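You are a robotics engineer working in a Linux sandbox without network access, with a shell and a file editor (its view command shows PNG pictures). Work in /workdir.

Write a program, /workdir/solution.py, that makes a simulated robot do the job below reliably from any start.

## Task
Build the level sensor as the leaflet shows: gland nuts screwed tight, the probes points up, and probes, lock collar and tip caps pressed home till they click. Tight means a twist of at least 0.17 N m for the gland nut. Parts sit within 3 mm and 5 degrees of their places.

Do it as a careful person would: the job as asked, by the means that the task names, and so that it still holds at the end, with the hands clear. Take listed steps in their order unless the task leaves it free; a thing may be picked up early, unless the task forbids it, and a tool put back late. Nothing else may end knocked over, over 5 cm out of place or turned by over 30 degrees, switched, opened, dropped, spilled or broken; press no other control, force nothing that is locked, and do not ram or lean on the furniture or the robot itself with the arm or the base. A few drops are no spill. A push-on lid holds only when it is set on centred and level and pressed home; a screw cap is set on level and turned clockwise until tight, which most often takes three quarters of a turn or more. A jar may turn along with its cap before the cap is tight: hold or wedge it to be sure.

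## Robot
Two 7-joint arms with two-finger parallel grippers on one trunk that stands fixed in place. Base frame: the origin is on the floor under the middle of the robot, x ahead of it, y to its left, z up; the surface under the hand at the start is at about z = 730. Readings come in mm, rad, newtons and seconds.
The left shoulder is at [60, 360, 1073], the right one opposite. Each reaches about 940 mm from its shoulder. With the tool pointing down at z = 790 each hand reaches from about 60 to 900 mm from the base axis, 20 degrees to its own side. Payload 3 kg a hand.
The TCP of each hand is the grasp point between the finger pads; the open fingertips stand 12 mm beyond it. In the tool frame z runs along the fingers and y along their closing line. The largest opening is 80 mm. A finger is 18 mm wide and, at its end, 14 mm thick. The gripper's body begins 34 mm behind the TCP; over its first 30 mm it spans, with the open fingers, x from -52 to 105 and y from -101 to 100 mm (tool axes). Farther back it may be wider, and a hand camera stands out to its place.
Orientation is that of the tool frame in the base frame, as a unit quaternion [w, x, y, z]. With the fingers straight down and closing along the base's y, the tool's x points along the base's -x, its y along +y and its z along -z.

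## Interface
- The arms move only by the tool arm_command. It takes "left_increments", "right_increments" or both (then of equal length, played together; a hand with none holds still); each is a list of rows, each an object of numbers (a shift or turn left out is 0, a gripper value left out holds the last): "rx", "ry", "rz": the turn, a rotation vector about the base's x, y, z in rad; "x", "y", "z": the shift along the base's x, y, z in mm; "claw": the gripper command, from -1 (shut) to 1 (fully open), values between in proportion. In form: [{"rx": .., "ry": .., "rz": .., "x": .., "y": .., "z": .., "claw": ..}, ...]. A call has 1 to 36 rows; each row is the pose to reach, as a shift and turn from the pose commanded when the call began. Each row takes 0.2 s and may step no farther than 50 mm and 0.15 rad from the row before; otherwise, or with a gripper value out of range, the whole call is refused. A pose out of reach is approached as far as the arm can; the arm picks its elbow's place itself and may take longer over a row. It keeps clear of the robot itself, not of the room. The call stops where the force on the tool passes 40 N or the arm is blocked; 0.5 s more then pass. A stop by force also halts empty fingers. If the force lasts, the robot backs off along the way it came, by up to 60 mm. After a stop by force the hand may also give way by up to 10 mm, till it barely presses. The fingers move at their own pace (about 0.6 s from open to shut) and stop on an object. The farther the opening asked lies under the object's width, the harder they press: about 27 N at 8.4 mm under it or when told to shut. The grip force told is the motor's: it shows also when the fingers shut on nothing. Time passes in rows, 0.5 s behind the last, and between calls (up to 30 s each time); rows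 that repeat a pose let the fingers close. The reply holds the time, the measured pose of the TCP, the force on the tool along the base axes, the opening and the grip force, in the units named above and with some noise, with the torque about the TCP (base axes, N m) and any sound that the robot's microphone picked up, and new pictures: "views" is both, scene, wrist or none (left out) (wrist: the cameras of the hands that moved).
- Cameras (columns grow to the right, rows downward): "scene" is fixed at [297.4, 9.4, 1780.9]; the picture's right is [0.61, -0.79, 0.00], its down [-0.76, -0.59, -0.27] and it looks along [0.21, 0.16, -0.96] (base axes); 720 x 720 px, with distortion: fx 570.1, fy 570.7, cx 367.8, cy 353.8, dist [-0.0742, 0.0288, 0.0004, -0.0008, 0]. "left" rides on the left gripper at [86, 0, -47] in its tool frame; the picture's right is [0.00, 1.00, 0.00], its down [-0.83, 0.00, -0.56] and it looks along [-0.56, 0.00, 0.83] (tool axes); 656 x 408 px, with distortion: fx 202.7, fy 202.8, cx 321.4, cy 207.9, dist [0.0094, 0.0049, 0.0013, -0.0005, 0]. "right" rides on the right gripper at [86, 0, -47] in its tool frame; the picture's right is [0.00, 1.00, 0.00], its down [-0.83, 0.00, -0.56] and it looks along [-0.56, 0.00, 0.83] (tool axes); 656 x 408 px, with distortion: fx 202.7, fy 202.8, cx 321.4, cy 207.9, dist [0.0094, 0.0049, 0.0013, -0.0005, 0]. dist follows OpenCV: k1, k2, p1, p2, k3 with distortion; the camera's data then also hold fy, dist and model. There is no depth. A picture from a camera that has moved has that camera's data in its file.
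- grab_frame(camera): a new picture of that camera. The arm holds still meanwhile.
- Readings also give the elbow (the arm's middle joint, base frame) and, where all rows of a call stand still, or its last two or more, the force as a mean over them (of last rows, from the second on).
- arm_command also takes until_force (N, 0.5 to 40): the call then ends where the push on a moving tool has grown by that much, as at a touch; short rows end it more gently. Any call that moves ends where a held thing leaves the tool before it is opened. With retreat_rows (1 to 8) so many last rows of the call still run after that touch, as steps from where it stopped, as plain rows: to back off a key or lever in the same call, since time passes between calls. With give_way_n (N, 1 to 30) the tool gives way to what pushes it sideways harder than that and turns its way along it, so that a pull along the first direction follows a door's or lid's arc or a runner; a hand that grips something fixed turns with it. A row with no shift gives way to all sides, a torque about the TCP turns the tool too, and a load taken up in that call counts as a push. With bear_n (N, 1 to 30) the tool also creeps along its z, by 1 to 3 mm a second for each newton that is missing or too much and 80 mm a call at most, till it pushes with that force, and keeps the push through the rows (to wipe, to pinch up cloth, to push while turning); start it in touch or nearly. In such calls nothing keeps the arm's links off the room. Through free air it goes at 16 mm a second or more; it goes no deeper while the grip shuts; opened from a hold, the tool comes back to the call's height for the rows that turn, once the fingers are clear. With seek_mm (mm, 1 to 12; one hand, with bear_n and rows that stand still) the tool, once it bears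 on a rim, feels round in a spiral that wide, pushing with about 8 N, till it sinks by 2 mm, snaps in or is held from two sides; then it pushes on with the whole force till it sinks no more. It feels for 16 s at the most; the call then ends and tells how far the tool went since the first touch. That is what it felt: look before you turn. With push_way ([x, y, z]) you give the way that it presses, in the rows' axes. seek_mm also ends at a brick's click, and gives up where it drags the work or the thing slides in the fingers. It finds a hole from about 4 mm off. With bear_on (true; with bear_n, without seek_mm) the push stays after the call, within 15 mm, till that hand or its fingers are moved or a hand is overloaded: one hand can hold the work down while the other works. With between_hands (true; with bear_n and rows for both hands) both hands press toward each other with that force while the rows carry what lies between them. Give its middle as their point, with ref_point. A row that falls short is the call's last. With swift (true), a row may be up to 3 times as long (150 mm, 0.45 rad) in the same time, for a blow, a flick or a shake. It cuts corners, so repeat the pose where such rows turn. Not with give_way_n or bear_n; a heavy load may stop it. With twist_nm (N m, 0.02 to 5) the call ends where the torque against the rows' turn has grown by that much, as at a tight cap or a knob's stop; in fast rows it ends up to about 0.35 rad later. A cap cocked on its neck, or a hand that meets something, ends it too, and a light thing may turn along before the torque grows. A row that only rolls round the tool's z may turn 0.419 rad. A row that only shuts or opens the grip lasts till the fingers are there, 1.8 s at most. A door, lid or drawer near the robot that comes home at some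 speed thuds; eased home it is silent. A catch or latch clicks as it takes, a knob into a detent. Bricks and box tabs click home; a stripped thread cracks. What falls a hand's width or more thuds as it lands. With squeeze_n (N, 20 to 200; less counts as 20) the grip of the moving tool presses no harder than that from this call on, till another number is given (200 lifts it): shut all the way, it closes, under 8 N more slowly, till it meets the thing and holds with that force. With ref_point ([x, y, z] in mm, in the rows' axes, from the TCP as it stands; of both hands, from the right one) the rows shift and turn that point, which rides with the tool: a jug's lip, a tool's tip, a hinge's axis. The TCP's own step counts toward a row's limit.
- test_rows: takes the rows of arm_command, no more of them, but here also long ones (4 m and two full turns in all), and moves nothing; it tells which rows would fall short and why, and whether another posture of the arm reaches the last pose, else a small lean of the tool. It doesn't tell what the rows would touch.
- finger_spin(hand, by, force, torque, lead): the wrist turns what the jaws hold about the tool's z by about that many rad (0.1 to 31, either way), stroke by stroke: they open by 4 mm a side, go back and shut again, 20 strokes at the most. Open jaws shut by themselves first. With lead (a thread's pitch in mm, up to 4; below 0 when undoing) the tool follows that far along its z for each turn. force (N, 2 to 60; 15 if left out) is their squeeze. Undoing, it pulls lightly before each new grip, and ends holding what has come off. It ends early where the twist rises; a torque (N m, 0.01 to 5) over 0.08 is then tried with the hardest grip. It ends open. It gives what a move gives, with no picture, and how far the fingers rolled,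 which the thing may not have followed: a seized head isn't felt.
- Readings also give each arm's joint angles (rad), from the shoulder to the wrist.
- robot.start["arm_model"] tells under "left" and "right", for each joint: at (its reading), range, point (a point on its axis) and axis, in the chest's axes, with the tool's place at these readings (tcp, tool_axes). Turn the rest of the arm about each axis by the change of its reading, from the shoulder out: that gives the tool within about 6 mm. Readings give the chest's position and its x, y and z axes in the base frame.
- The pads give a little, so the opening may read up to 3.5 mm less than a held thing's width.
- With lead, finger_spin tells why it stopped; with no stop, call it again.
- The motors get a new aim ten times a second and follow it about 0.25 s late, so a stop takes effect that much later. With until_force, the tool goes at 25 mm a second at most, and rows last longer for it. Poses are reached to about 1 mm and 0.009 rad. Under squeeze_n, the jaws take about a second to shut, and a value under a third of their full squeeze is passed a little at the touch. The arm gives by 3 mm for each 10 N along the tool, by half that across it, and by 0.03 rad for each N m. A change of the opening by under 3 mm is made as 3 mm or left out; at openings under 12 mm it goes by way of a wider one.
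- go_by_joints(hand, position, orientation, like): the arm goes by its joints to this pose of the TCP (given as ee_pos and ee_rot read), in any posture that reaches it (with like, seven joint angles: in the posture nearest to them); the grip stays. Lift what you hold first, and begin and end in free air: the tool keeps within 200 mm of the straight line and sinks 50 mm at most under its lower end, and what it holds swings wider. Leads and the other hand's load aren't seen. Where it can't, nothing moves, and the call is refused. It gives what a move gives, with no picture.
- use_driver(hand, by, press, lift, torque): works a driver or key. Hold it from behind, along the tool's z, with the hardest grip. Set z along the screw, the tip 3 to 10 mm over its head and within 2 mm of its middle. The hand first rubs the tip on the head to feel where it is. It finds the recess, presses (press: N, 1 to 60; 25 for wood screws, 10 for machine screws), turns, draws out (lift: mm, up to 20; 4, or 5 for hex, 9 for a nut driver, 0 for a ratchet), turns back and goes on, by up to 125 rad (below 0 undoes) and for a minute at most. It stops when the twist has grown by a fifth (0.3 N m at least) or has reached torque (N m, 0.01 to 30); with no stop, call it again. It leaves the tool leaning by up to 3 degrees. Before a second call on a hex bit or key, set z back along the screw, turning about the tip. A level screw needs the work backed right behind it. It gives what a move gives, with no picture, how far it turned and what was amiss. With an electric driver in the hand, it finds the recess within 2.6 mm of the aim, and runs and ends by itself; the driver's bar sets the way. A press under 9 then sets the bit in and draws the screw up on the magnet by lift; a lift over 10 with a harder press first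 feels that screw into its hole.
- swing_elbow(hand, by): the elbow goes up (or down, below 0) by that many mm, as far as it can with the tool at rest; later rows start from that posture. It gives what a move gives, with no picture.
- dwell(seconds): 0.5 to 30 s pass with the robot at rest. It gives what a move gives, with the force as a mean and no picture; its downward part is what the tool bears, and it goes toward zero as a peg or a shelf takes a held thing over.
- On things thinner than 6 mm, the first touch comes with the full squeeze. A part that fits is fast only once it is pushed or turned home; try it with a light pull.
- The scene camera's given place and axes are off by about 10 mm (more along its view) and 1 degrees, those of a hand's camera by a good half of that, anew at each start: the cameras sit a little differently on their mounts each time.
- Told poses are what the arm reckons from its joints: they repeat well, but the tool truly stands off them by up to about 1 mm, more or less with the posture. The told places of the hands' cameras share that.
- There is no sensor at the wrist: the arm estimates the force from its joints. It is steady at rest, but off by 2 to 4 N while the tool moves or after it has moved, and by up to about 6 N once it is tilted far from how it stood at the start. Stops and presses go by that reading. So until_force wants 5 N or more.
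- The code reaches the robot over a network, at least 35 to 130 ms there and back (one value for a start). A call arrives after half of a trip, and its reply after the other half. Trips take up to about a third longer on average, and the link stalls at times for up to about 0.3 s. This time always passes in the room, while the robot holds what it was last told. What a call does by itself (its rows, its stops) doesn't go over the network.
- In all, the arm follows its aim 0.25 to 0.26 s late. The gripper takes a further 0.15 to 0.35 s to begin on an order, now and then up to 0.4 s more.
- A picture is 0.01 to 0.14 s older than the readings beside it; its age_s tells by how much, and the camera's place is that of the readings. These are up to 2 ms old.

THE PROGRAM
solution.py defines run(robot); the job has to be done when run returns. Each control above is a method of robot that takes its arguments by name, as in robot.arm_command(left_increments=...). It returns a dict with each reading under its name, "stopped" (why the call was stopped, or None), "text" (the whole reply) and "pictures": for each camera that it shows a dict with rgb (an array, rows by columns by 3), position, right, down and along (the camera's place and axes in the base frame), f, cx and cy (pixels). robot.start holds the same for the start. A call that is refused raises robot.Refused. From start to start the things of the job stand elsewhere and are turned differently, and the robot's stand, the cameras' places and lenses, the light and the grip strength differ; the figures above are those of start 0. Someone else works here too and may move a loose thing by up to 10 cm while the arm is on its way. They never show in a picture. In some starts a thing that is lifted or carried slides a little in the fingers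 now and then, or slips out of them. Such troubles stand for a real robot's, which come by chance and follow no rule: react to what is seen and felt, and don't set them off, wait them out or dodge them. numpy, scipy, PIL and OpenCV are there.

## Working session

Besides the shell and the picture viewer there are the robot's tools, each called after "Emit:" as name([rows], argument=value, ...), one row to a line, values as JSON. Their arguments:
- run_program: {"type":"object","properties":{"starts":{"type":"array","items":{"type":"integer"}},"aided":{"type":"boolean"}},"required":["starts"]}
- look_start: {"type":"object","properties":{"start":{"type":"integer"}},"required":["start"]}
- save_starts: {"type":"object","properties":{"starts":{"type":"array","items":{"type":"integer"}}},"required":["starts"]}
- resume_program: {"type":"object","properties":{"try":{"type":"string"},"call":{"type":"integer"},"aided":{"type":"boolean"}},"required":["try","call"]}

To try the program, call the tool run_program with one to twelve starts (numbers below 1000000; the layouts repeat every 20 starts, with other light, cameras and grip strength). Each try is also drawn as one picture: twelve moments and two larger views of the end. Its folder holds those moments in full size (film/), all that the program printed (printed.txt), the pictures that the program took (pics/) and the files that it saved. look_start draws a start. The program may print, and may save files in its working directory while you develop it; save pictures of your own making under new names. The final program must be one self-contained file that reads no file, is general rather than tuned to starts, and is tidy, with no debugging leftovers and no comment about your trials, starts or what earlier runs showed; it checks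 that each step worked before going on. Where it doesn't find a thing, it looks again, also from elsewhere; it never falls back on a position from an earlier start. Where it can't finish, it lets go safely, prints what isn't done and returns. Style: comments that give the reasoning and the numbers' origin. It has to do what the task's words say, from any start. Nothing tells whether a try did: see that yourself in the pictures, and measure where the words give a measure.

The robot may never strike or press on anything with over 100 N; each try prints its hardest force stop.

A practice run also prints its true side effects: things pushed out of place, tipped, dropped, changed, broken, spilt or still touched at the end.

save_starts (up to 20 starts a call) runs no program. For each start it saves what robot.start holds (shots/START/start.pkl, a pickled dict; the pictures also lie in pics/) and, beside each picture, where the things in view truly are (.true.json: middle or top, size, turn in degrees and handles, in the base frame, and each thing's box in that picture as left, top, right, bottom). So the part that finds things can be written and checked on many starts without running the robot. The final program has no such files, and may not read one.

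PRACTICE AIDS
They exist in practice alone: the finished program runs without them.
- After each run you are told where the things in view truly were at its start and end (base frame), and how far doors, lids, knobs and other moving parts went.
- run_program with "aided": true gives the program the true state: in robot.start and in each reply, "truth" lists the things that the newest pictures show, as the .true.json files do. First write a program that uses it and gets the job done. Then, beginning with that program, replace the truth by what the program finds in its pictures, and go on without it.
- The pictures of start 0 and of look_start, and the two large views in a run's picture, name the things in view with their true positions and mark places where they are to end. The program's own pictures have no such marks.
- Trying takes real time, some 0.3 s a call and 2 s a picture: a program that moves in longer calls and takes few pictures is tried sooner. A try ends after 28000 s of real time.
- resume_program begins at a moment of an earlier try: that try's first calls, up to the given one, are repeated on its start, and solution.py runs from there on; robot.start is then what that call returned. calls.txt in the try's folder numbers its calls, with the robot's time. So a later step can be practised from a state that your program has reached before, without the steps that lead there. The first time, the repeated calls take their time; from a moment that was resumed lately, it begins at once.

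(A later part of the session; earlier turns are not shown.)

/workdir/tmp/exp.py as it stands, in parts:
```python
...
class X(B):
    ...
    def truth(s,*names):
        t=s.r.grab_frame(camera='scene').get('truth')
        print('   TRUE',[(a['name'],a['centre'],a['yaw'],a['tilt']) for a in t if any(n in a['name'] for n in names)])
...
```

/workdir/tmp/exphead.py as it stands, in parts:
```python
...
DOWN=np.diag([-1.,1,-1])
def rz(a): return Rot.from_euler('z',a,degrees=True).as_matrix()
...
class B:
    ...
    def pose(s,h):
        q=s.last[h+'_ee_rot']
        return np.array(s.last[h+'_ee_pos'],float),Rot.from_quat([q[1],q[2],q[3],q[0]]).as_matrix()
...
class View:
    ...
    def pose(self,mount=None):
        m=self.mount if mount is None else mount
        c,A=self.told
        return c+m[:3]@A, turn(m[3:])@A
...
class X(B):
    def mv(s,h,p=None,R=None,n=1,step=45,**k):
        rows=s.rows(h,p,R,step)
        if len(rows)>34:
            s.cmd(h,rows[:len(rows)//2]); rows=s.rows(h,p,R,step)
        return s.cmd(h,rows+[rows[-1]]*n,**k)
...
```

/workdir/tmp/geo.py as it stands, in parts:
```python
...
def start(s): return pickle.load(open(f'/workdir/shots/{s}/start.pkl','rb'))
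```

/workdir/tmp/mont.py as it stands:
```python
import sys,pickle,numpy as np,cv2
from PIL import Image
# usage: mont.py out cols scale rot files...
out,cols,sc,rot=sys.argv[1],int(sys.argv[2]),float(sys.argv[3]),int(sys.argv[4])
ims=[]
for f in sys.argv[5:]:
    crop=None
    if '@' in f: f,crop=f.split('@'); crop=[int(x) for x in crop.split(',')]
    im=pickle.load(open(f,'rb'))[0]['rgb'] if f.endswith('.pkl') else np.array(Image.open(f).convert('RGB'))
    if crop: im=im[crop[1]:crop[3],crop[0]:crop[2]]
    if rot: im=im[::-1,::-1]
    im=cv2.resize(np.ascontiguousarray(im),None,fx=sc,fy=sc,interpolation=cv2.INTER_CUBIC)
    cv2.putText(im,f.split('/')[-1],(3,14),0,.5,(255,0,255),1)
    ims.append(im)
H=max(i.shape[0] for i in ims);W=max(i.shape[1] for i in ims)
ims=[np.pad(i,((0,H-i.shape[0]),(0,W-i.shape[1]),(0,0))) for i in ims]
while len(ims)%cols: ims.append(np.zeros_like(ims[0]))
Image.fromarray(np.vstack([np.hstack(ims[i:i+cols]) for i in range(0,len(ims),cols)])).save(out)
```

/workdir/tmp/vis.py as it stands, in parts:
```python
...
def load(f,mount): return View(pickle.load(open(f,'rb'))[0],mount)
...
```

View /workdir/tmp/b.png

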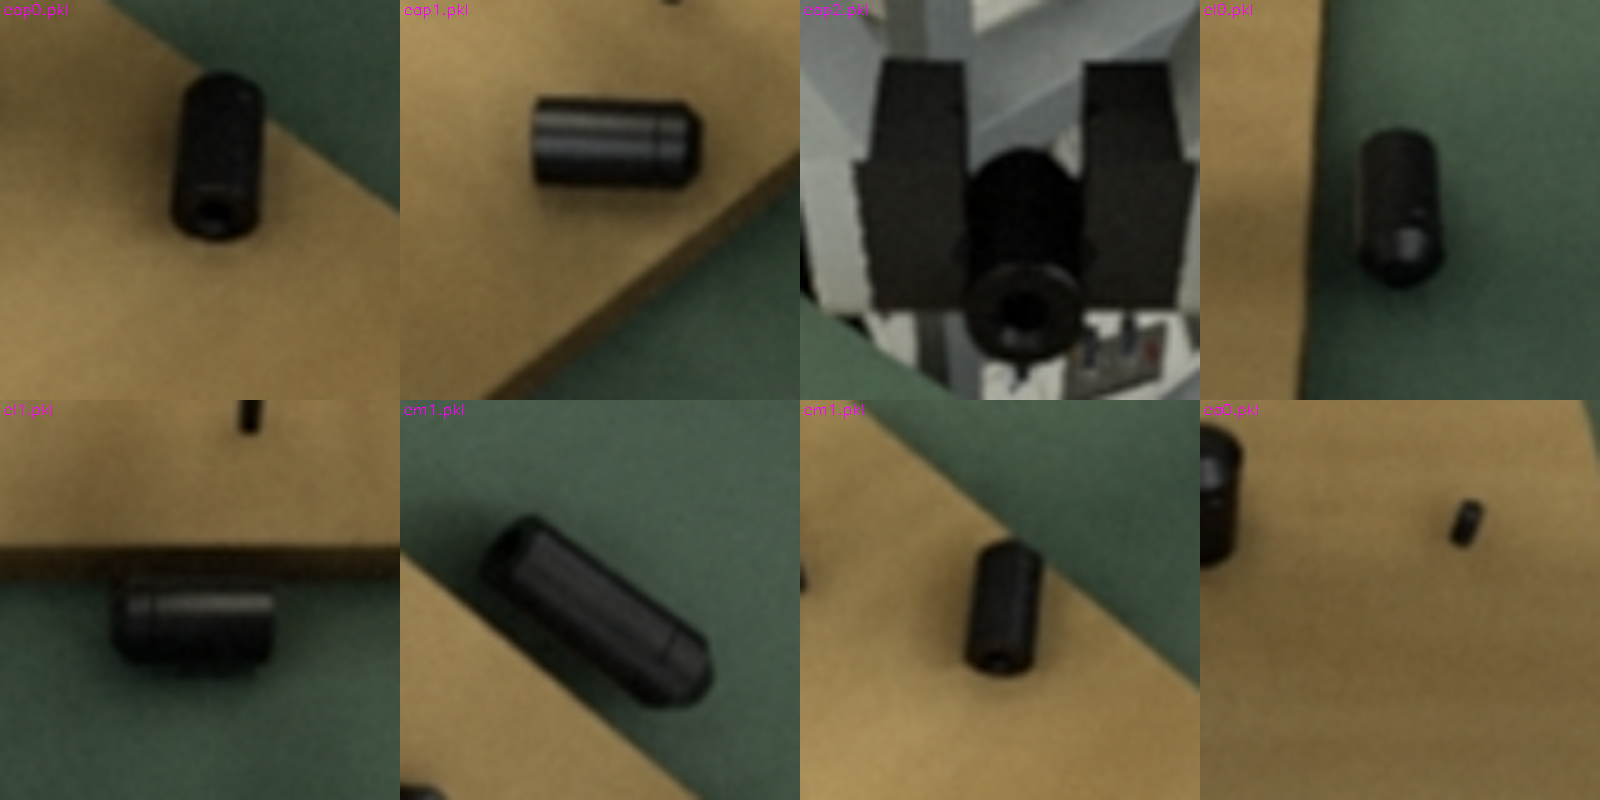

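View /workdir/tmp/a.png

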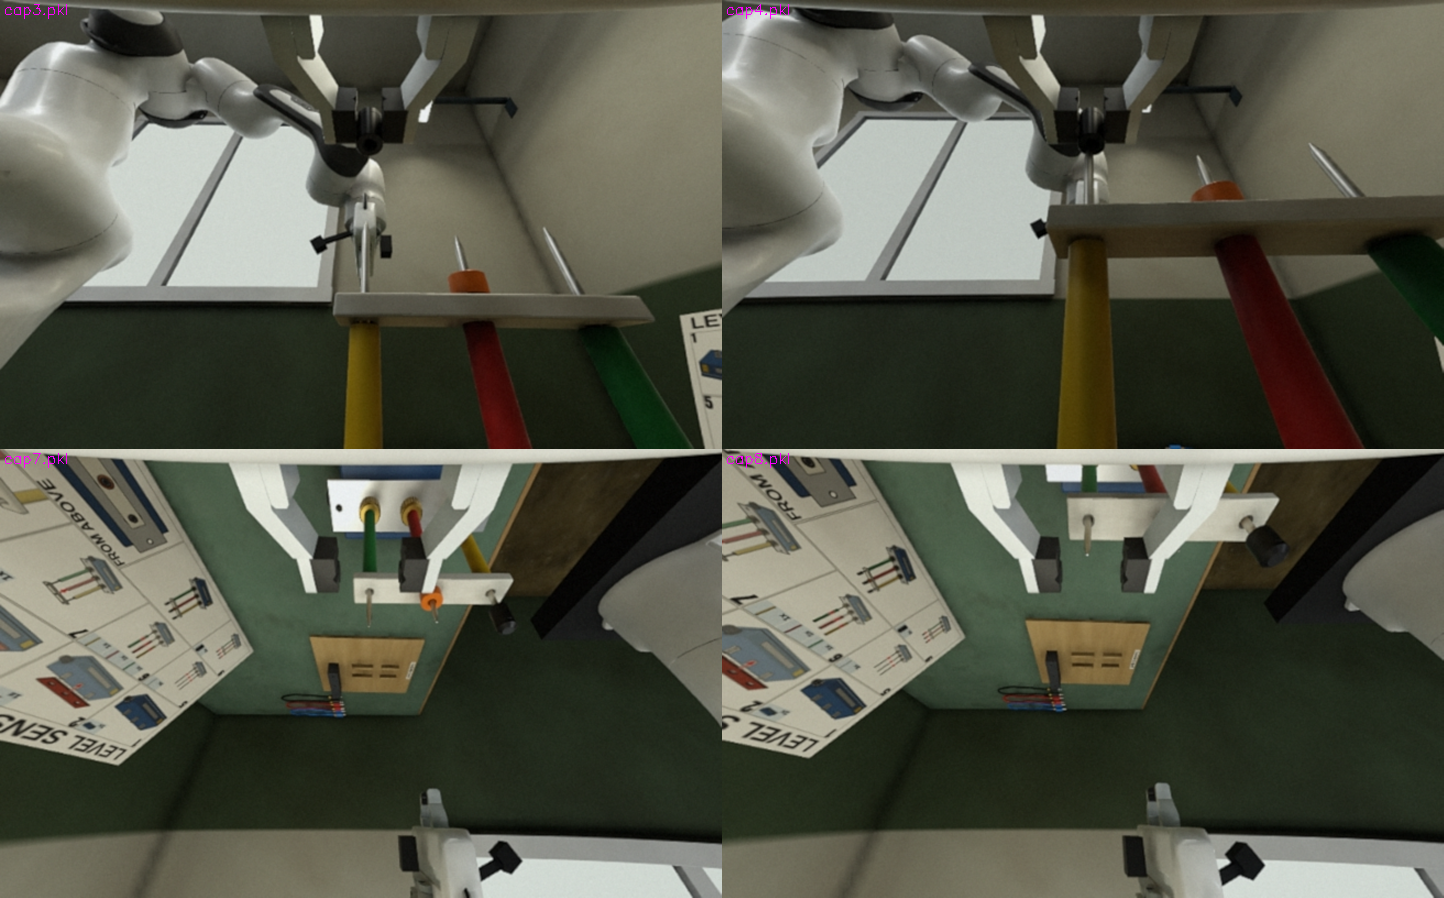

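```bash
cd /workdir; python - <<'E'
import pickle,json,glob,numpy as np
for s in range(20):
    st=pickle.load(open(f'shots/{s}/start.pkl','rb'))
    T={}
    al=[]
    for f in glob.glob(f'shots/{s}/pics/*.true.json'):
        for t in json.load(open(f))['things']:
            if not any(a['name']==t['name'] and a['centre']==t['centre'] for a in al): al.append(t)
    g=lambda n:[t for t in al if n in t['name']]
    c=lambda n:[tuple(int(v) for v in t['centre'][:2]) for t in g(n)]
    print(s,'L',np.round(st['left_ee_pos']).astype(int),'R',np.round(st['right_ee_pos']).astype(int),'ch',np.round(st['chest position']).astype(int),'head',c('head'),[t['yaw'] for t in g('head')],'sp',c('spacer'),'pl',c('plate'),'nuts',[(int(t['centre'][0]),int(t['centre'][1]),t['tilt']) for t in g('nut')], 'leaf',c('leaflet'))
E
```

```text
0 L [ 472  249 1001] R [ 578 -171 1089] ch [   0    0 1073] head [(614, 273)] [-13.0] sp [(575, 35)] pl [(563, 616)] nuts [(528, 70, 0), (728, 63, 0), (702, -39, 90)] leaf []
1 L [ 535  222 1070] R [ 572 -175 1069] ch [   0    0 1073] head [(709, 312)] [133.0] sp [(625, 35)] pl [(615, 615)] nuts [(478, 83, 0), (714, 60, 0), (639, -145, 90)] leaf []
2 L [520 219 986] R [ 589 -281 1027] ch [   0    0 1073] head [(574, 221)] [107.0] sp [(575, -15)] pl [(565, 565)] nuts [(657, 35, 0), (491, 16, 0), (700, -146, 90)] leaf []
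3 L [ 507  121 1082] R [ 451 -265 1041] ch [   0    0 1073] head [(666, 179)] [1.0] sp [(566, -115)] pl [(565, 465)] nuts [(485, -133, 0), (710, -53, 0), (599, -269, 0)] leaf []
4 L [ 572   38 1070] R [ 485 -352 1066] ch [   0    0 1073] head [(625, 44)] [172.0] sp [(575, -165)] pl [(565, 415)] nuts [(521, -56, 0), (416, -162, 33), (586, -311, 0)] leaf []
5 L [ 631  222 1007] R [ 471 -242 1081] ch [   0    0 1073] head [(632, 216)] [162.0] sp [(625, -15)] pl [(615, 565)] nuts [(759, 3, 0), (575, 18, 0), (487, -143, 0)] leaf []
6 L [ 482   52 1019] R [ 449 -279 1022] ch [   0    0 1073] head [(410, 139)] [84.0] sp [(475, -115)] pl [(465, 465)] nuts [(637, -41, 0), (307, -91, 0), (328, -252, 0)] leaf []
7 L [ 526  230 1072] R [ 622 -288 1051] ch [   0    0 1073] head [(510, 305)] [70.0] sp [(475, -15)] pl [(465, 565)] nuts [(313, -38, 0), (624, -5, 0), (344, -160, 0)] leaf []
8 L [ 620  260 1065] R [ 588 -147  993] ch [   0    0 1073] head [(704, 288)] [-144.0] sp [(675, -15)] pl [(665, 565)] nuts [(562, 82, 26), (623, 94, 0), (514, -45, 28)] leaf []
9 L [ 586  308 1018] R [ 600 -245 1070] ch [   0    0 1073] head [(527, 227)] [-152.0] sp [(525, -15)] pl [(507, 564)] nuts [(374, 82, 90), (376, -24, 0), (508, -143, 0)] leaf []
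10 L [ 529  196 1070] R [ 507 -166 1070] ch [   0    0 1073] head [(565, 301)] [53.0] sp [(525, -15)] pl [(521, 564)] nuts [(463, 80, 30), (418, 88, 0), (398, -172, 0)] leaf []
11 L [ 673  164 1084] R [ 470 -233 1035] ch [   0    0 1073] head [(639, 162)] [-38.0] sp [(575, -65)] pl [(565, 515)] nuts [(506, -7, 0), (446, -34, 0), (695, -161, 31)] leaf []
12 L [ 464  314 1020] R [ 554 -108 1079] ch [   0    0 1073] head [(571, 372)] [-57.0] sp [(525, 35)] pl [(515, 615)] nuts [(402, 129, 32), (452, 143, 0), (644, -125, 32)] leaf []
13 L [ 560  125 1007] R [ 480 -234 1077] ch [   0    0 1073] head [(514, 194)] [3.0] sp [(475, -65)] pl [(465, 515)] nuts [(421, -81, 0), (434, -10, 0), (339, -199, 0)] leaf []
14 L [ 624  134 1053] R [ 600 -305 1045] ch [   0    0 1073] head [(699, 207)] [-169.0] sp [(625, -115)] pl [(621, 468)] nuts [(525, -97, 0), (545, -18, 26), (690, -292, 26)] leaf []
15 L [522  99 997] R [ 558 -303 1067] ch [   0    0 1073] head [(648, 229)] [40.0] sp [(625, -115)] pl [(615, 465)] nuts [(456, -41, 0), (734, -134, 0), (491, -173, 0)] leaf []
16 L [ 585  269 1062] R [ 499 -270 1048] ch [   0    0 1073] head [(655, 261)] [45.0] sp [(625, -65)] pl [(615, 515)] nuts [(558, -43, 0), (719, -39, 0), (727, -92, 0)] leaf []
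17 L [ 565  227 1036] R [ 537 -288 1069] ch [   0    0 1073] head [(608, 250)] [-146.0] sp [(625, -15)] pl [(620, 569)] nuts [(783, 42, 0), (464, 4, 28), (756, -69, 90)] leaf []
18 L [ 656  194 1024] R [ 562 -269 1092] ch [   0    0 1073] head [(625, 140)] [25.0] sp [(625, -65)] pl [(615, 515)] nuts [(744, 14, 33), (563, 15, 0), (502, -94, 0)] leaf []
19 L [ 480  277 1059] R [ 597 -158 1064] ch [   0    0 1073] head [(618, 357)] [166.0] sp [(575, 35)] pl [(557, 619)] nuts [(464, 64, 0), (720, 102, 0), (505, -84, 0)] leaf []
```

```bash
cd /workdir; cat tmp/exphead.py > solution.py; cat >> solution.py <<'E'
import json
def run(robot):
    b=X(robot); L='left'; Rr='right'; T={}; log=[]
    def shot(h,name):
        r=robot.grab_frame(camera=h); t=r.get('truth') or []
        pickle.dump((r['pictures'][h],{k:v for k,v in b.last.items() if k!='pictures'},t),open(name+'.pkl','wb'))
        for a in t:
            k=next((k for k in T if T[k]['name']==a['name'] and np.linalg.norm(np.subtract(T[k]['centre'],a['centre']))<8),len(T))
            T[k]=a
    def at(n): return [np.array(a['centre']) for a in T.values() if n in a['name']]
    b.mv(L,[400,420,1110],DOWN,claw=1); b.mv(Rr,[400,-130,1110],DOWN,claw=1); shot(L,'overL'); shot(Rr,'overR')
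    b2=at('spacer')[0][:2]-[20,40]; b1=b2+[0,620]
    def around(h,c,yaw,z,back,name):
        u=np.array([np.cos(np.radians(yaw)),np.sin(np.radians(yaw))])
        b.mv(h,np.r_[c[:2]-back*u,z],rz(yaw)@DOWN); shot(h,name)
    for k,a in enumerate((60,0,-70)): around(L,b1,a,975,70,f'b1_{k}')
    hd=at('head')[0]
    for k,a in enumerate((-70,0)): around(L,hd,a,900 if k else 975,20,f'hd_{k}')
    b.mv(L,None if 0 else b.pose(L)[0]+[0,0,110]); b.mv(L,[400,520,1050],DOWN)
    for k,a in enumerate((-60,0,70,140)): around(Rr,b2,a,910,60,f'b2_{k}')
    sl=at('sleeve')
    for n in('nut','cap'):
        for i,c in enumerate(at(n)):
            near=min(np.linalg.norm((c-s)[:2]) for s in sl)<140
            far=np.hypot(c[0]-60,c[1]+360)>760
            z=880 if near else 800
            for k,a in enumerate((0,70) if i%2==0 else (70,0)):
                if k==0: b.mv(Rr,np.r_[b.pose(Rr)[0][:2],890],n=0); b.mv(Rr,np.r_[c[:2]-(40 if far else 0),890],rz(a)@DOWN,n=0)
                around(Rr,c,a,z,60 if far else 0,f'{n}{i}_{k}')
    json.dump(list(T.values()),open('truth.json','w'))
E
```

```text
(no output)
```

Emit:
run_program(starts=[21,24,28,29,30,31,32,34,37,38,22,27], aided=true)

```text
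start 21: the program ran to its end; ended at 71 s after 60 calls; force stops 0; side effects: none; picture: runs/011_start21/film.png
truly, at the start (base frame, mm): sensor head middle [709.0, 312.0, 762.0], turned 134.0 degrees; flange gasket middle [543.0, 615.0, 753.0], turned -90.0 degrees; mounting plate middle [615.0, 615.0, 753.0], turned -90.0 degrees; yellow sleeve middle [695.0, -40.0, 800.0], turned -90.0 degrees; red sleeve middle [695.0, -95.0, 800.0], turned -90.0 degrees; green sleeve middle [695.0, 15.0, 800.0], turned -90.0 degrees; spacer bar middle [625.0, 35.0, 755.0], turned -90.0 degrees; gland nut middle [478.0, 83.0, 748.0], turned 16.0 degrees; ground probe middle [689.0, 700.0, 842.0], turned -90.0 degrees; tip cap middle [576.0, -28.0, 745.0], turned 7.0 degrees; gland nut middle [714.0, 60.0, 748.0], turned 98.0 degrees; ground probe middle [689.0, 650.0, 842.0], turned -90.0 degrees; tip cap middle [731.0, -141.0, 736.0], turned -96.0 degrees; gland nut middle [639.0, -145.0, 742.0], turned -180.0 degrees; ground probe middle [689.0, 600.0, 842.0], turned -90.0 degrees; tip cap middle [452.0, -82.0, 736.0], turned 124.0 degrees
truly, at the end (base frame, mm): sensor head middle [709.0, 312.0, 762.0], turned 134.0 degrees; flange gasket middle [543.0, 615.0, 753.0], turned -90.0 degrees; mounting plate middle [615.0, 615.0, 753.0], turned -90.0 degrees; yellow sleeve middle [695.0, -40.0, 800.0], turned -90.0 degrees; red sleeve middle [695.0, -95.0, 800.0], turned -90.0 degrees; green sleeve middle [695.0, 15.0, 800.0], turned -90.0 degrees; spacer bar middle [625.0, 35.0, 755.0], turned -90.0 degrees; gland nut middle [478.0, 83.0, 748.0], turned 16.0 degrees; ground probe middle [689.0, 700.0, 842.0], turned -90.0 degrees; tip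 cap middle [576.0, -28.0, 745.0], turned 7.0 degrees; gland nut middle [714.0, 60.0, 748.0], turned 98.0 degrees; ground probe middle [689.0, 650.0, 842.0], turned -90.0 degrees; tip cap middle [731.0, -141.0, 736.0], turned -96.0 degrees; gland nut middle [639.0, -145.0, 742.0], turned -180.0 degrees; ground probe middle [689.0, 600.0, 842.0], turned -90.0 degrees; tip cap middle [452.0, -82.0, 736.0], turned 124.0 degrees

start 24: the program ran to its end; ended at 75 s after 60 calls; force stops 0; side effects: none; picture: runs/011_start24/film.png
truly, at the start (base frame, mm): sensor head middle [625.0, 45.0, 762.0], turned 172.0 degrees; flange gasket middle [493.0, 415.0, 753.0], turned -90.0 degrees; mounting plate middle [565.0, 415.0, 753.0], turned -90.0 degrees; yellow sleeve middle [645.0, -240.0, 800.0], turned -90.0 degrees; red sleeve middle [645.0, -295.0, 800.0], turned -90.0 degrees; green sleeve middle [645.0, -185.0, 800.0], turned -90.0 degrees; spacer bar middle [575.0, -165.0, 755.0], turned -90.0 degrees; gland nut middle [521.0, -56.0, 739.0], turned -13.0 degrees; ground probe middle [639.0, 500.0, 842.0], turned -90.0 degrees; tip cap middle [512.0, -260.0, 745.0], turned -56.0 degrees; gland nut middle [416.0, -162.0, 744.0], turned 76.0 degrees; ground probe middle [639.0, 450.0, 842.0], turned -90.0 degrees; tip cap middle [430.0, -249.0, 745.0], turned -107.0 degrees; gland nut middle [586.0, -311.0, 748.0], turned -85.0 degrees; ground probe middle [639.0, 400.0, 842.0], turned -90.0 degrees; tip cap middle [628.0, -343.0, 736.0], turned -87.0 degrees
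truly, at the end (base frame, mm): sensor head middle [625.0, 45.0, 762.0], turned 172.0 degrees; flange gasket middle [493.0, 415.0, 753.0], turned -90.0 degrees; mounting plate middle [565.0, 415.0, 753.0], turned -90.0 degrees; yellow sleeve middle [645.0, -240.0, 800.0], turned -90.0 degrees; red sleeve middle [645.0, -295.0, 800.0], turned -90.0 degrees; green sleeve middle [645.0, -185.0, 800.0], turned -90.0 degrees; spacer bar middle [575.0, -165.0, 755.0], turned -90.0 degrees; gland nut middle [521.0, -56.0, 739.0], turned -13.0 degrees; ground probe middle [639.0, 500.0, 842.0], turned -90.0 degrees; tip cap middle [512.0, -260.0, 745.0], turned -56.0 degrees; gland nut middle [416.0, -162.0, 744.0], turned 76.0 degrees; ground probe middle [639.0, 450.0, 842.0], turned -90.0 degrees; tip cap middle [430.0, -249.0, 745.0], turned -107.0 degrees; gland nut middle [586.0, -311.0, 748.0], turned -85.0 degrees; ground probe middle [639.0, 400.0, 842.0], turned -90.0 degrees; tip cap middle [628.0, -343.0, 736.0], turned -87.0 degrees

start 28: the program ran to its end; ended at 74 s after 60 calls; force stops 0; side effects: none; picture: runs/011_start28/film.png
truly, at the start (base frame, mm): sensor head middle [704.0, 289.0, 762.0], turned -144.0 degrees; flange gasket middle [593.0, 565.0, 753.0], turned -90.0 degrees; mounting plate middle [665.0, 565.0, 753.0], turned -90.0 degrees; yellow sleeve middle [745.0, -90.0, 800.0], turned -90.0 degrees; red sleeve middle [745.0, -145.0, 800.0], turned -90.0 degrees; green sleeve middle [745.0, -35.0, 800.0], turned -90.0 degrees; spacer bar middle [675.0, -15.0, 755.0], turned -90.0 degrees; gland nut middle [562.0, 82.0, 743.0], turned 33.0 degrees; ground probe middle [739.0, 650.0, 842.0], turned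 -90.0 degrees; tip cap middle [557.0, -82.0, 745.0], turned -140.0 degrees; gland nut middle [623.0, 94.0, 739.0], turned -60.0 degrees; ground probe middle [739.0, 600.0, 842.0], turned -90.0 degrees; tip cap middle [628.0, -37.0, 745.0], turned 119.0 degrees; gland nut middle [514.0, -45.0, 743.0], turned -162.0 degrees; ground probe middle [739.0, 550.0, 842.0], turned -90.0 degrees; tip cap middle [806.0, -52.0, 736.0], turned 6.0 degrees
truly, at the end (base frame, mm): sensor head middle [704.0, 289.0, 762.0], turned -144.0 degrees; flange gasket middle [593.0, 565.0, 753.0], turned -90.0 degrees; mounting plate middle [665.0, 565.0, 753.0], turned -90.0 degrees; yellow sleeve middle [745.0, -90.0, 800.0], turned -90.0 degrees; red sleeve middle [745.0, -145.0, 800.0], turned -90.0 degrees; green sleeve middle [745.0, -35.0, 800.0], turned -90.0 degrees; spacer bar middle [675.0, -15.0, 755.0], turned -90.0 degrees; gland nut middle [562.0, 82.0, 743.0], turned 33.0 degrees; ground probe middle [739.0, 650.0, 842.0], turned -90.0 degrees; tip cap middle [557.0, -82.0, 745.0], turned -140.0 degrees; gland nut middle [623.0, 94.0, 739.0], turned -60.0 degrees; ground probe middle [739.0, 600.0, 842.0], turned -90.0 degrees; tip cap middle [628.0, -37.0, 745.0], turned 119.0 degrees; gland nut middle [514.0, -45.0, 743.0], turned -162.0 degrees; ground probe middle [739.0, 550.0, 842.0], turned -90.0 degrees; tip cap middle [806.0, -52.0, 736.0], turned 6.0 degrees

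start 29: the program ran to its end; ended at 74 s after 60 calls; force stops 0; side effects: none; picture: runs/011_start29/film.png
truly, at the start (base frame, mm): sensor head middle [527.0, 227.0, 762.0], turned -152.0 degrees; flange gasket middle [435.0, 566.0, 753.0], turned -92.0 degrees; mounting plate middle [507.0, 564.0, 753.0], turned -92.0 degrees; yellow sleeve middle [595.0, -90.0, 800.0], turned -90.0 degrees; red sleeve middle [595.0, -145.0, 800.0], turned -90.0 degrees; green sleeve middle [595.0, -35.0, 800.0], turned -90.0 degrees; spacer bar middle [525.0, -15.0, 755.0], turned -90.0 degrees; gland nut middle [374.0, 82.0, 742.0], turned -153.0 degrees; ground probe middle [584.0, 647.0, 842.0], turned -92.0 degrees; tip cap middle [564.0, -110.0, 745.0], turned 178.0 degrees; gland nut middle [376.0, -24.0, 748.0], turned 137.0 degrees; ground probe middle [583.0, 597.0, 842.0], turned -92.0 degrees; tip cap middle [456.0, -186.0, 736.0], turned -91.0 degrees; gland nut middle [508.0, -143.0, 748.0], turned 17.0 degrees; ground probe middle [582.0, 547.0, 842.0], turned -92.0 degrees; tip cap middle [489.0, -64.0, 745.0], turned 94.0 degrees
truly, at the end (base frame, mm): sensor head middle [527.0, 227.0, 762.0], turned -152.0 degrees; flange gasket middle [435.0, 566.0, 753.0], turned -92.0 degrees; mounting plate middle [507.0, 564.0, 753.0], turned -92.0 degrees; yellow sleeve middle [595.0, -90.0, 800.0], turned -90.0 degrees; red sleeve middle [595.0, -145.0, 800.0], turned -90.0 degrees; green sleeve middle [595.0, -35.0, 800.0], turned -90.0 degrees; spacer bar middle [525.0, -15.0, 755.0], turned -90.0 degrees; gland nut middle [374.0, 82.0, 742.0], turned -153.0 degrees; ground probe middle [584.0, 647.0, 842.0], turned -92.0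 degrees; tip cap middle [564.0, -110.0, 745.0], turned 178.0 degrees; gland nut middle [376.0, -24.0, 748.0], turned 137.0 degrees; ground probe middle [583.0, 597.0, 842.0], turned -92.0 degrees; tip cap middle [456.0, -186.0, 736.0], turned -91.0 degrees; gland nut middle [508.0, -143.0, 748.0], turned 17.0 degrees; ground probe middle [582.0, 547.0, 842.0], turned -92.0 degrees; tip cap middle [489.0, -64.0, 745.0], turned 94.0 degrees

start 30: the program ran to its end; ended at 74 s after 60 calls; force stops 0; side effects: none; picture: runs/011_start30/film.png
truly, at the start (base frame, mm): sensor head middle [565.0, 301.0, 762.0], turned 53.0 degrees; flange gasket middle [449.0, 565.0, 753.0], turned -90.0 degrees; mounting plate middle [521.0, 565.0, 753.0], turned -90.0 degrees; yellow sleeve middle [595.0, -90.0, 800.0], turned -90.0 degrees; red sleeve middle [595.0, -145.0, 800.0], turned -90.0 degrees; green sleeve middle [595.0, -35.0, 800.0], turned -90.0 degrees; spacer bar middle [525.0, -15.0, 755.0], turned -90.0 degrees; gland nut middle [463.0, 80.0, 744.0], turned 96.0 degrees; ground probe middle [595.0, 649.0, 842.0], turned -90.0 degrees; tip cap middle [627.0, -109.0, 745.0], turned 32.0 degrees; gland nut middle [418.0, 88.0, 739.0], turned -177.0 degrees; ground probe middle [595.0, 599.0, 842.0], turned -90.0 degrees; tip cap middle [481.0, -66.0, 745.0], turned -159.0 degrees; ground probe middle [595.0, 549.0, 842.0], turned -90.0 degrees; tip cap middle [548.0, -179.0, 745.0], turned -165.0 degrees; lock collar middle [515.0, -84.0, 744.0], turned -25.0 degrees
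truly, at the end (base frame, mm): sensor head middle [565.0, 301.0, 762.0], turned 53.0 degrees; flange gasket middle [449.0, 565.0, 753.0], turned -90.0 degrees; mounting plate middle [521.0, 565.0, 753.0], turned -90.0 degrees; yellow sleeve middle [595.0, -90.0, 800.0], turned -90.0 degrees; red sleeve middle [595.0, -145.0, 800.0], turned -90.0 degrees; green sleeve middle [595.0, -35.0, 800.0], turned -90.0 degrees; spacer bar middle [525.0, -15.0, 755.0], turned -90.0 degrees; gland nut middle [463.0, 80.0, 744.0], turned 96.0 degrees; ground probe middle [595.0, 649.0, 842.0], turned -90.0 degrees; tip cap middle [627.0, -109.0, 745.0], turned 32.0 degrees; gland nut middle [418.0, 88.0, 739.0], turned -177.0 degrees; ground probe middle [595.0, 599.0, 842.0], turned -90.0 degrees; tip cap middle [481.0, -66.0, 745.0], turned -159.0 degrees; gland nut middle [398.0, -172.0, 748.0], turned -30.0 degrees; ground probe middle [595.0, 549.0, 842.0], turned -90.0 degrees; tip cap middle [548.0, -179.0, 745.0], turned -165.0 degrees

start 31: the program ran to its end; ended at 74 s after 60 calls; force stops 0; side effects: none; picture: runs/011_start31/film.png
truly, at the start (base frame, mm): sensor head middle [639.0, 162.0, 762.0], turned -38.0 degrees; flange gasket middle [493.0, 515.0, 753.0], turned -90.0 degrees; mounting plate middle [565.0, 515.0, 753.0], turned -90.0 degrees; yellow sleeve middle [645.0, -140.0, 800.0], turned -90.0 degrees; red sleeve middle [645.0, -195.0, 800.0], turned -90.0 degrees; green sleeve middle [645.0, -85.0, 800.0], turned -90.0 degrees; spacer bar middle [575.0, -65.0, 755.0], turned -90.0 degrees; gland nut middle [506.0, -7.0, 748.0], turned -38.0 degrees; ground probe middle [639.0, 600.0, 842.0], turned -90.0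 degrees; tip cap middle [535.0, -153.0, 745.0], turned -30.0 degrees; gland nut middle [446.0, -34.0, 748.0], turned 112.0 degrees; ground probe middle [639.0, 550.0, 842.0], turned -90.0 degrees; tip cap middle [384.0, -176.0, 736.0], turned 162.0 degrees; gland nut middle [695.0, -161.0, 744.0], turned -21.0 degrees; ground probe middle [639.0, 500.0, 842.0], turned -90.0 degrees; tip cap middle [622.0, -252.0, 736.0], turned 153.0 degrees
truly, at the end (base frame, mm): sensor head middle [639.0, 162.0, 762.0], turned -38.0 degrees; flange gasket middle [493.0, 515.0, 753.0], turned -90.0 degrees; mounting plate middle [565.0, 515.0, 753.0], turned -90.0 degrees; yellow sleeve middle [645.0, -140.0, 800.0], turned -90.0 degrees; red sleeve middle [645.0, -195.0, 800.0], turned -90.0 degrees; green sleeve middle [645.0, -85.0, 800.0], turned -90.0 degrees; spacer bar middle [575.0, -65.0, 755.0], turned -90.0 degrees; gland nut middle [506.0, -7.0, 748.0], turned -38.0 degrees; ground probe middle [639.0, 600.0, 842.0], turned -90.0 degrees; tip cap middle [535.0, -153.0, 745.0], turned -30.0 degrees; gland nut middle [446.0, -34.0, 748.0], turned 112.0 degrees; ground probe middle [639.0, 550.0, 842.0], turned -90.0 degrees; tip cap middle [384.0, -176.0, 736.0], turned 162.0 degrees; gland nut middle [695.0, -161.0, 744.0], turned -21.0 degrees; ground probe middle [639.0, 500.0, 842.0], turned -90.0 degrees; tip cap middle [622.0, -252.0, 736.0], turned 153.0 degrees

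start 32: the program ran to its end; ended at 76 s after 60 calls; force stops 0; side effects: none; picture: runs/011_start32/film.png
truly, at the start (base frame, mm): sensor head middle [571.0, 372.0, 762.0], turned -57.0 degrees; flange gasket middle [443.0, 615.0, 753.0], turned -90.0 degrees; mounting plate middle [515.0, 615.0, 753.0], turned -90.0 degrees; yellow sleeve middle [595.0, -40.0, 800.0], turned -90.0 degrees; red sleeve middle [595.0, -95.0, 800.0], turned -90.0 degrees; green sleeve middle [595.0, 15.0, 800.0], turned -90.0 degrees; spacer bar middle [525.0, 35.0, 755.0], turned -90.0 degrees; gland nut middle [402.0, 129.0, 744.0], turned 145.0 degrees; ground probe middle [589.0, 700.0, 842.0], turned -90.0 degrees; tip cap middle [496.0, -47.0, 745.0], turned -15.0 degrees; gland nut middle [452.0, 143.0, 739.0], turned -135.0 degrees; ground probe middle [589.0, 650.0, 842.0], turned -90.0 degrees; tip cap middle [387.0, -57.0, 745.0], turned -30.0 degrees; gland nut middle [644.0, -125.0, 744.0], turned -166.0 degrees; ground probe middle [590.0, 600.0, 842.0], turned -90.0 degrees; tip cap middle [645.0, -76.0, 736.0], turned 24.0 degrees
truly, at the end (base frame, mm): sensor head middle [571.0, 372.0, 762.0], turned -57.0 degrees; flange gasket middle [443.0, 615.0, 753.0], turned -90.0 degrees; mounting plate middle [515.0, 615.0, 753.0], turned -90.0 degrees; yellow sleeve middle [595.0, -40.0, 800.0], turned -90.0 degrees; red sleeve middle [595.0, -95.0, 800.0], turned -90.0 degrees; green sleeve middle [595.0, 15.0, 800.0], turned -90.0 degrees; spacer bar middle [525.0, 35.0, 755.0], turned -90.0 degrees; gland nut middle [402.0, 129.0, 744.0], turned 145.0 degrees; ground probe middle [589.0, 700.0, 842.0], turned -90.0 degrees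; tip cap middle [496.0, -47.0, 745.0], turned -15.0 degrees; gland nut middle [452.0, 143.0, 739.0], turned -135.0 degrees; ground probe middle [589.0, 650.0, 842.0], turned -90.0 degrees; tip cap middle [387.0, -57.0, 745.0], turned -30.0 degrees; gland nut middle [644.0, -125.0, 744.0], turned -166.0 degrees; ground probe middle [590.0, 600.0, 842.0], turned -90.0 degrees; tip cap middle [645.0, -76.0, 736.0], turned 24.0 degrees

start 34: the program ran to its end; ended at 77 s after 60 calls; force stops 0; side effects: none; picture: runs/011_start34/film.png
truly, at the start (base frame, mm): sensor head middle [699.0, 207.0, 762.0], turned -169.0 degrees; flange gasket middle [549.0, 471.0, 753.0], turned -92.0 degrees; mounting plate middle [621.0, 468.0, 753.0], turned -92.0 degrees; yellow sleeve middle [695.0, -190.0, 800.0], turned -90.0 degrees; red sleeve middle [695.0, -245.0, 800.0], turned -90.0 degrees; green sleeve middle [695.0, -135.0, 800.0], turned -90.0 degrees; spacer bar middle [625.0, -115.0, 755.0], turned -90.0 degrees; gland nut middle [525.0, -97.0, 748.0], turned 25.0 degrees; ground probe middle [699.0, 550.0, 842.0], turned -92.0 degrees; tip cap middle [601.0, -192.0, 745.0], turned 17.0 degrees; gland nut middle [545.0, -18.0, 743.0], turned -140.0 degrees; ground probe middle [697.0, 500.0, 842.0], turned -92.0 degrees; tip cap middle [457.0, -204.0, 736.0], turned -176.0 degrees; gland nut middle [690.0, -292.0, 743.0], turned -15.0 degrees; ground probe middle [695.0, 451.0, 842.0], turned -92.0 degrees; tip cap middle [636.0, -278.0, 745.0], turned 108.0 degrees
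truly, at the end (base frame, mm): sensor head middle [699.0, 207.0, 762.0], turned -169.0 degrees; flange gasket middle [549.0, 471.0, 753.0], turned -92.0 degrees; mounting plate middle [621.0, 468.0, 753.0], turned -92.0 degrees; yellow sleeve middle [695.0, -190.0, 800.0], turned -90.0 degrees; red sleeve middle [695.0, -245.0, 800.0], turned -90.0 degrees; green sleeve middle [695.0, -135.0, 800.0], turned -90.0 degrees; spacer bar middle [625.0, -115.0, 755.0], turned -90.0 degrees; gland nut middle [525.0, -97.0, 748.0], turned 25.0 degrees; ground probe middle [699.0, 550.0, 842.0], turned -92.0 degrees; tip cap middle [601.0, -192.0, 745.0], turned 17.0 degrees; gland nut middle [596.0, 9.0, 739.0], turned -80.0 degrees; ground probe middle [697.0, 500.0, 842.0], turned -92.0 degrees; tip cap middle [457.0, -204.0, 736.0], turned -176.0 degrees; gland nut middle [690.0, -292.0, 743.0], turned -15.0 degrees; ground probe middle [695.0, 451.0, 842.0], turned -92.0 degrees; tip cap middle [636.0, -278.0, 745.0], turned 108.0 degrees

start 37: the program ran to its end; ended at 75 s after 60 calls; force stops 0; side effects: none; picture: runs/011_start37/film.png
truly, at the start (base frame, mm): sensor head middle [608.0, 250.0, 762.0], turned -146.0 degrees; flange gasket middle [548.0, 575.0, 753.0], turned -95.0 degrees; mounting plate middle [620.0, 569.0, 753.0], turned -95.0 degrees; yellow sleeve middle [695.0, -90.0, 800.0], turned -90.0 degrees; red sleeve middle [695.0, -145.0, 800.0], turned -90.0 degrees; green sleeve middle [695.0, -35.0, 800.0], turned -90.0 degrees; spacer bar middle [625.0, -15.0, 755.0], turned -90.0 degrees; gland nut middle [783.0, 42.0, 739.0], turned -159.0 degrees; ground probe middle [702.0, 646.0, 842.0], turned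 -95.0 degrees; tip cap middle [533.0, -115.0, 750.0], turned -90.0 degrees; gland nut middle [464.0, 4.0, 743.0], turned 21.0 degrees; ground probe middle [697.0, 596.0, 842.0], turned -95.0 degrees; tip cap middle [654.0, -197.0, 736.0], turned -110.0 degrees; gland nut middle [756.0, -69.0, 742.0], turned -96.0 degrees; ground probe middle [693.0, 547.0, 842.0], turned -95.0 degrees; tip cap middle [481.0, -74.0, 745.0], turned 100.0 degrees
truly, at the end (base frame, mm): sensor head middle [608.0, 250.0, 762.0], turned -146.0 degrees; flange gasket middle [548.0, 575.0, 753.0], turned -95.0 degrees; mounting plate middle [620.0, 569.0, 753.0], turned -95.0 degrees; yellow sleeve middle [695.0, -90.0, 800.0], turned -90.0 degrees; red sleeve middle [695.0, -145.0, 800.0], turned -90.0 degrees; green sleeve middle [695.0, -35.0, 800.0], turned -90.0 degrees; spacer bar middle [625.0, -15.0, 755.0], turned -90.0 degrees; gland nut middle [783.0, 42.0, 739.0], turned -159.0 degrees; ground probe middle [702.0, 646.0, 842.0], turned -95.0 degrees; tip cap middle [533.0, -115.0, 750.0], turned -90.0 degrees; gland nut middle [464.0, 4.0, 743.0], turned 21.0 degrees; ground probe middle [697.0, 596.0, 842.0], turned -95.0 degrees; tip cap middle [654.0, -197.0, 736.0], turned -110.0 degrees; gland nut middle [756.0, -69.0, 742.0], turned -96.0 degrees; ground probe middle [693.0, 547.0, 842.0], turned -95.0 degrees; tip cap middle [481.0, -74.0, 745.0], turned 100.0 degrees

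start 38: the program ran to its end; ended at 75 s after 60 calls; force stops 0; side effects: none; picture: runs/011_start38/film.png
truly, at the start (base frame, mm): sensor head middle [625.0, 140.0, 762.0], turned 25.0 degrees; flange gasket middle [543.0, 515.0, 753.0], turned -90.0 degrees; mounting plate middle [615.0, 515.0, 753.0], turned -90.0 degrees; yellow sleeve middle [695.0, -140.0, 800.0], turned -90.0 degrees; red sleeve middle [695.0, -195.0, 800.0], turned -90.0 degrees; green sleeve middle [695.0, -85.0, 800.0], turned -90.0 degrees; spacer bar middle [625.0, -65.0, 755.0], turned -90.0 degrees; gland nut middle [744.0, 14.0, 744.0], turned -176.0 degrees; ground probe middle [690.0, 600.0, 842.0], turned -90.0 degrees; tip cap middle [527.0, -152.0, 745.0], turned 168.0 degrees; gland nut middle [563.0, 15.0, 748.0], turned 119.0 degrees; ground probe middle [690.0, 550.0, 842.0], turned -90.0 degrees; tip cap middle [492.0, -214.0, 745.0], turned 10.0 degrees; gland nut middle [502.0, -94.0, 748.0], turned -70.0 degrees; ground probe middle [690.0, 500.0, 842.0], turned -90.0 degrees; tip cap middle [637.0, -239.0, 736.0], turned 97.0 degrees
truly, at the end (base frame, mm): sensor head middle [625.0, 140.0, 762.0], turned 25.0 degrees; flange gasket middle [543.0, 515.0, 753.0], turned -90.0 degrees; mounting plate middle [615.0, 515.0, 753.0], turned -90.0 degrees; yellow sleeve middle [695.0, -140.0, 800.0], turned -90.0 degrees; red sleeve middle [695.0, -195.0, 800.0], turned -90.0 degrees; green sleeve middle [695.0, -85.0, 800.0], turned -90.0 degrees; spacer bar middle [625.0, -65.0, 755.0], turned -90.0 degrees; gland nut middle [744.0, 14.0, 744.0], turned -176.0 degrees; ground probe middle [690.0, 600.0, 842.0], turned -90.0 degrees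; tip cap middle [527.0, -152.0, 745.0], turned 168.0 degrees; gland nut middle [563.0, 15.0, 748.0], turned 119.0 degrees; ground probe middle [690.0, 550.0, 842.0], turned -90.0 degrees; tip cap middle [492.0, -214.0, 745.0], turned 10.0 degrees; gland nut middle [502.0, -94.0, 748.0], turned -70.0 degrees; ground probe middle [690.0, 500.0, 842.0], turned -90.0 degrees; tip cap middle [637.0, -239.0, 736.0], turned 97.0 degrees

start 22: the program ran to its end; ended at 72 s after 60 calls; force stops 0; side effects: none; picture: runs/011_start22/film.png
truly, at the start (base frame, mm): sensor head middle [574.0, 221.0, 762.0], turned 107.0 degrees; flange gasket middle [493.0, 565.0, 753.0], turned -90.0 degrees; mounting plate middle [565.0, 565.0, 753.0], turned -90.0 degrees; yellow sleeve middle [645.0, -90.0, 800.0], turned -90.0 degrees; red sleeve middle [645.0, -145.0, 800.0], turned -90.0 degrees; green sleeve middle [645.0, -35.0, 800.0], turned -90.0 degrees; spacer bar middle [575.0, -15.0, 755.0], turned -90.0 degrees; gland nut middle [657.0, 35.0, 748.0], turned 75.0 degrees; ground probe middle [639.0, 650.0, 842.0], turned -90.0 degrees; tip cap middle [527.0, -118.0, 745.0], turned -25.0 degrees; gland nut middle [491.0, 16.0, 748.0], turned -109.0 degrees; ground probe middle [639.0, 600.0, 842.0], turned -90.0 degrees; tip cap middle [521.0, -188.0, 740.0], turned -84.0 degrees; gland nut middle [700.0, -146.0, 742.0], turned 94.0 degrees; ground probe middle [639.0, 550.0, 842.0], turned -90.0 degrees; tip cap middle [465.0, -65.0, 745.0], turned 7.0 degrees
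truly, at the end (base frame, mm): sensor head middle [574.0, 221.0, 762.0], turned 107.0 degrees; flange gasket middle [493.0, 565.0, 753.0], turned -90.0 degrees; mounting plate middle [565.0, 565.0, 753.0], turned -90.0 degrees; yellow sleeve middle [645.0, -90.0, 800.0], turned -90.0 degrees; red sleeve middle [645.0, -145.0, 800.0], turned -90.0 degrees; green sleeve middle [645.0, -35.0, 800.0], turned -90.0 degrees; spacer bar middle [575.0, -15.0, 755.0], turned -90.0 degrees; gland nut middle [657.0, 35.0, 748.0], turned 75.0 degrees; ground probe middle [639.0, 650.0, 842.0], turned -90.0 degrees; tip cap middle [527.0, -118.0, 745.0], turned -25.0 degrees; gland nut middle [491.0, 16.0, 748.0], turned -109.0 degrees; ground probe middle [639.0, 600.0, 842.0], turned -90.0 degrees; tip cap middle [521.0, -188.0, 740.0], turned -84.0 degrees; gland nut middle [700.0, -146.0, 742.0], turned 94.0 degrees; ground probe middle [639.0, 550.0, 842.0], turned -90.0 degrees; tip cap middle [465.0, -65.0, 745.0], turned 7.0 degrees

start 27: the program ran to its end; ended at 76 s after 60 calls; force stops 0; side effects: none; picture: runs/011_start27/film.png
truly, at the start (base frame, mm): sensor head middle [510.0, 305.0, 762.0], turned 70.0 degrees; flange gasket middle [393.0, 565.0, 753.0], turned -90.0 degrees; mounting plate middle [465.0, 565.0, 753.0], turned -90.0 degrees; yellow sleeve middle [545.0, -90.0, 800.0], turned -90.0 degrees; red sleeve middle [545.0, -145.0, 800.0], turned -90.0 degrees; green sleeve middle [545.0, -35.0, 800.0], turned -90.0 degrees; spacer bar middle [475.0, -15.0, 755.0], turned -90.0 degrees; gland nut middle [313.0, -38.0, 739.0], turned -74.0 degrees; ground probe middle [540.0, 650.0, 842.0], turned -90.0 degrees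; tip cap middle [354.0, -90.0, 745.0], turned -95.0 degrees; gland nut middle [624.0, -5.0, 739.0], turned -14.0 degrees; ground probe middle [539.0, 600.0, 842.0], turned -90.0 degrees; tip cap middle [507.0, -167.0, 745.0], turned 19.0 degrees; gland nut middle [344.0, -160.0, 748.0], turned 103.0 degrees; ground probe middle [540.0, 550.0, 842.0], turned -90.0 degrees; tip cap middle [574.0, -148.0, 745.0], turned -175.0 degrees
truly, at the end (base frame, mm): sensor head middle [510.0, 305.0, 762.0], turned 70.0 degrees; flange gasket middle [393.0, 565.0, 753.0], turned -90.0 degrees; mounting plate middle [465.0, 565.0, 753.0], turned -90.0 degrees; yellow sleeve middle [545.0, -90.0, 800.0], turned -90.0 degrees; red sleeve middle [545.0, -145.0, 800.0], turned -90.0 degrees; green sleeve middle [545.0, -35.0, 800.0], turned -90.0 degrees; spacer bar middle [475.0, -15.0, 755.0], turned -90.0 degrees; gland nut middle [313.0, -38.0, 739.0], turned -74.0 degrees; ground probe middle [540.0, 650.0, 842.0], turned -90.0 degrees; tip cap middle [354.0, -90.0, 745.0], turned -95.0 degrees; gland nut middle [624.0, -5.0, 739.0], turned -14.0 degrees; ground probe middle [539.0, 600.0, 842.0], turned -90.0 degrees; tip cap middle [507.0, -167.0, 745.0], turned 19.0 degrees; gland nut middle [344.0, -160.0, 748.0], turned 103.0 degrees; ground probe middle [540.0, 550.0, 842.0], turned -90.0 degrees; tip cap middle [574.0, -148.0, 745.0], turned -175.0 degrees
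```

```bash
cd /workdir; ls runs
```

```text
002_start1
003_start0
004_start0
005_start0
006_start0
007_start0
008_start0
009_start0
010_start0
011_start21
011_start22
011_start24
011_start27
011_start28
011_start29
011_start30
011_start31
011_start32
011_start34
011_start37
011_start38
```

```bash
cd /workdir
python tmp/mont.py tmp/a.png 3 .8 1 runs/011_start{21,24,28,29,30,31}/overR.pkl runs/011_start{32,34,37,38,22,27}/overL.pkl  runs/011_start{32,34,37}/b2_1.pkl
```

```text
(no output)
```

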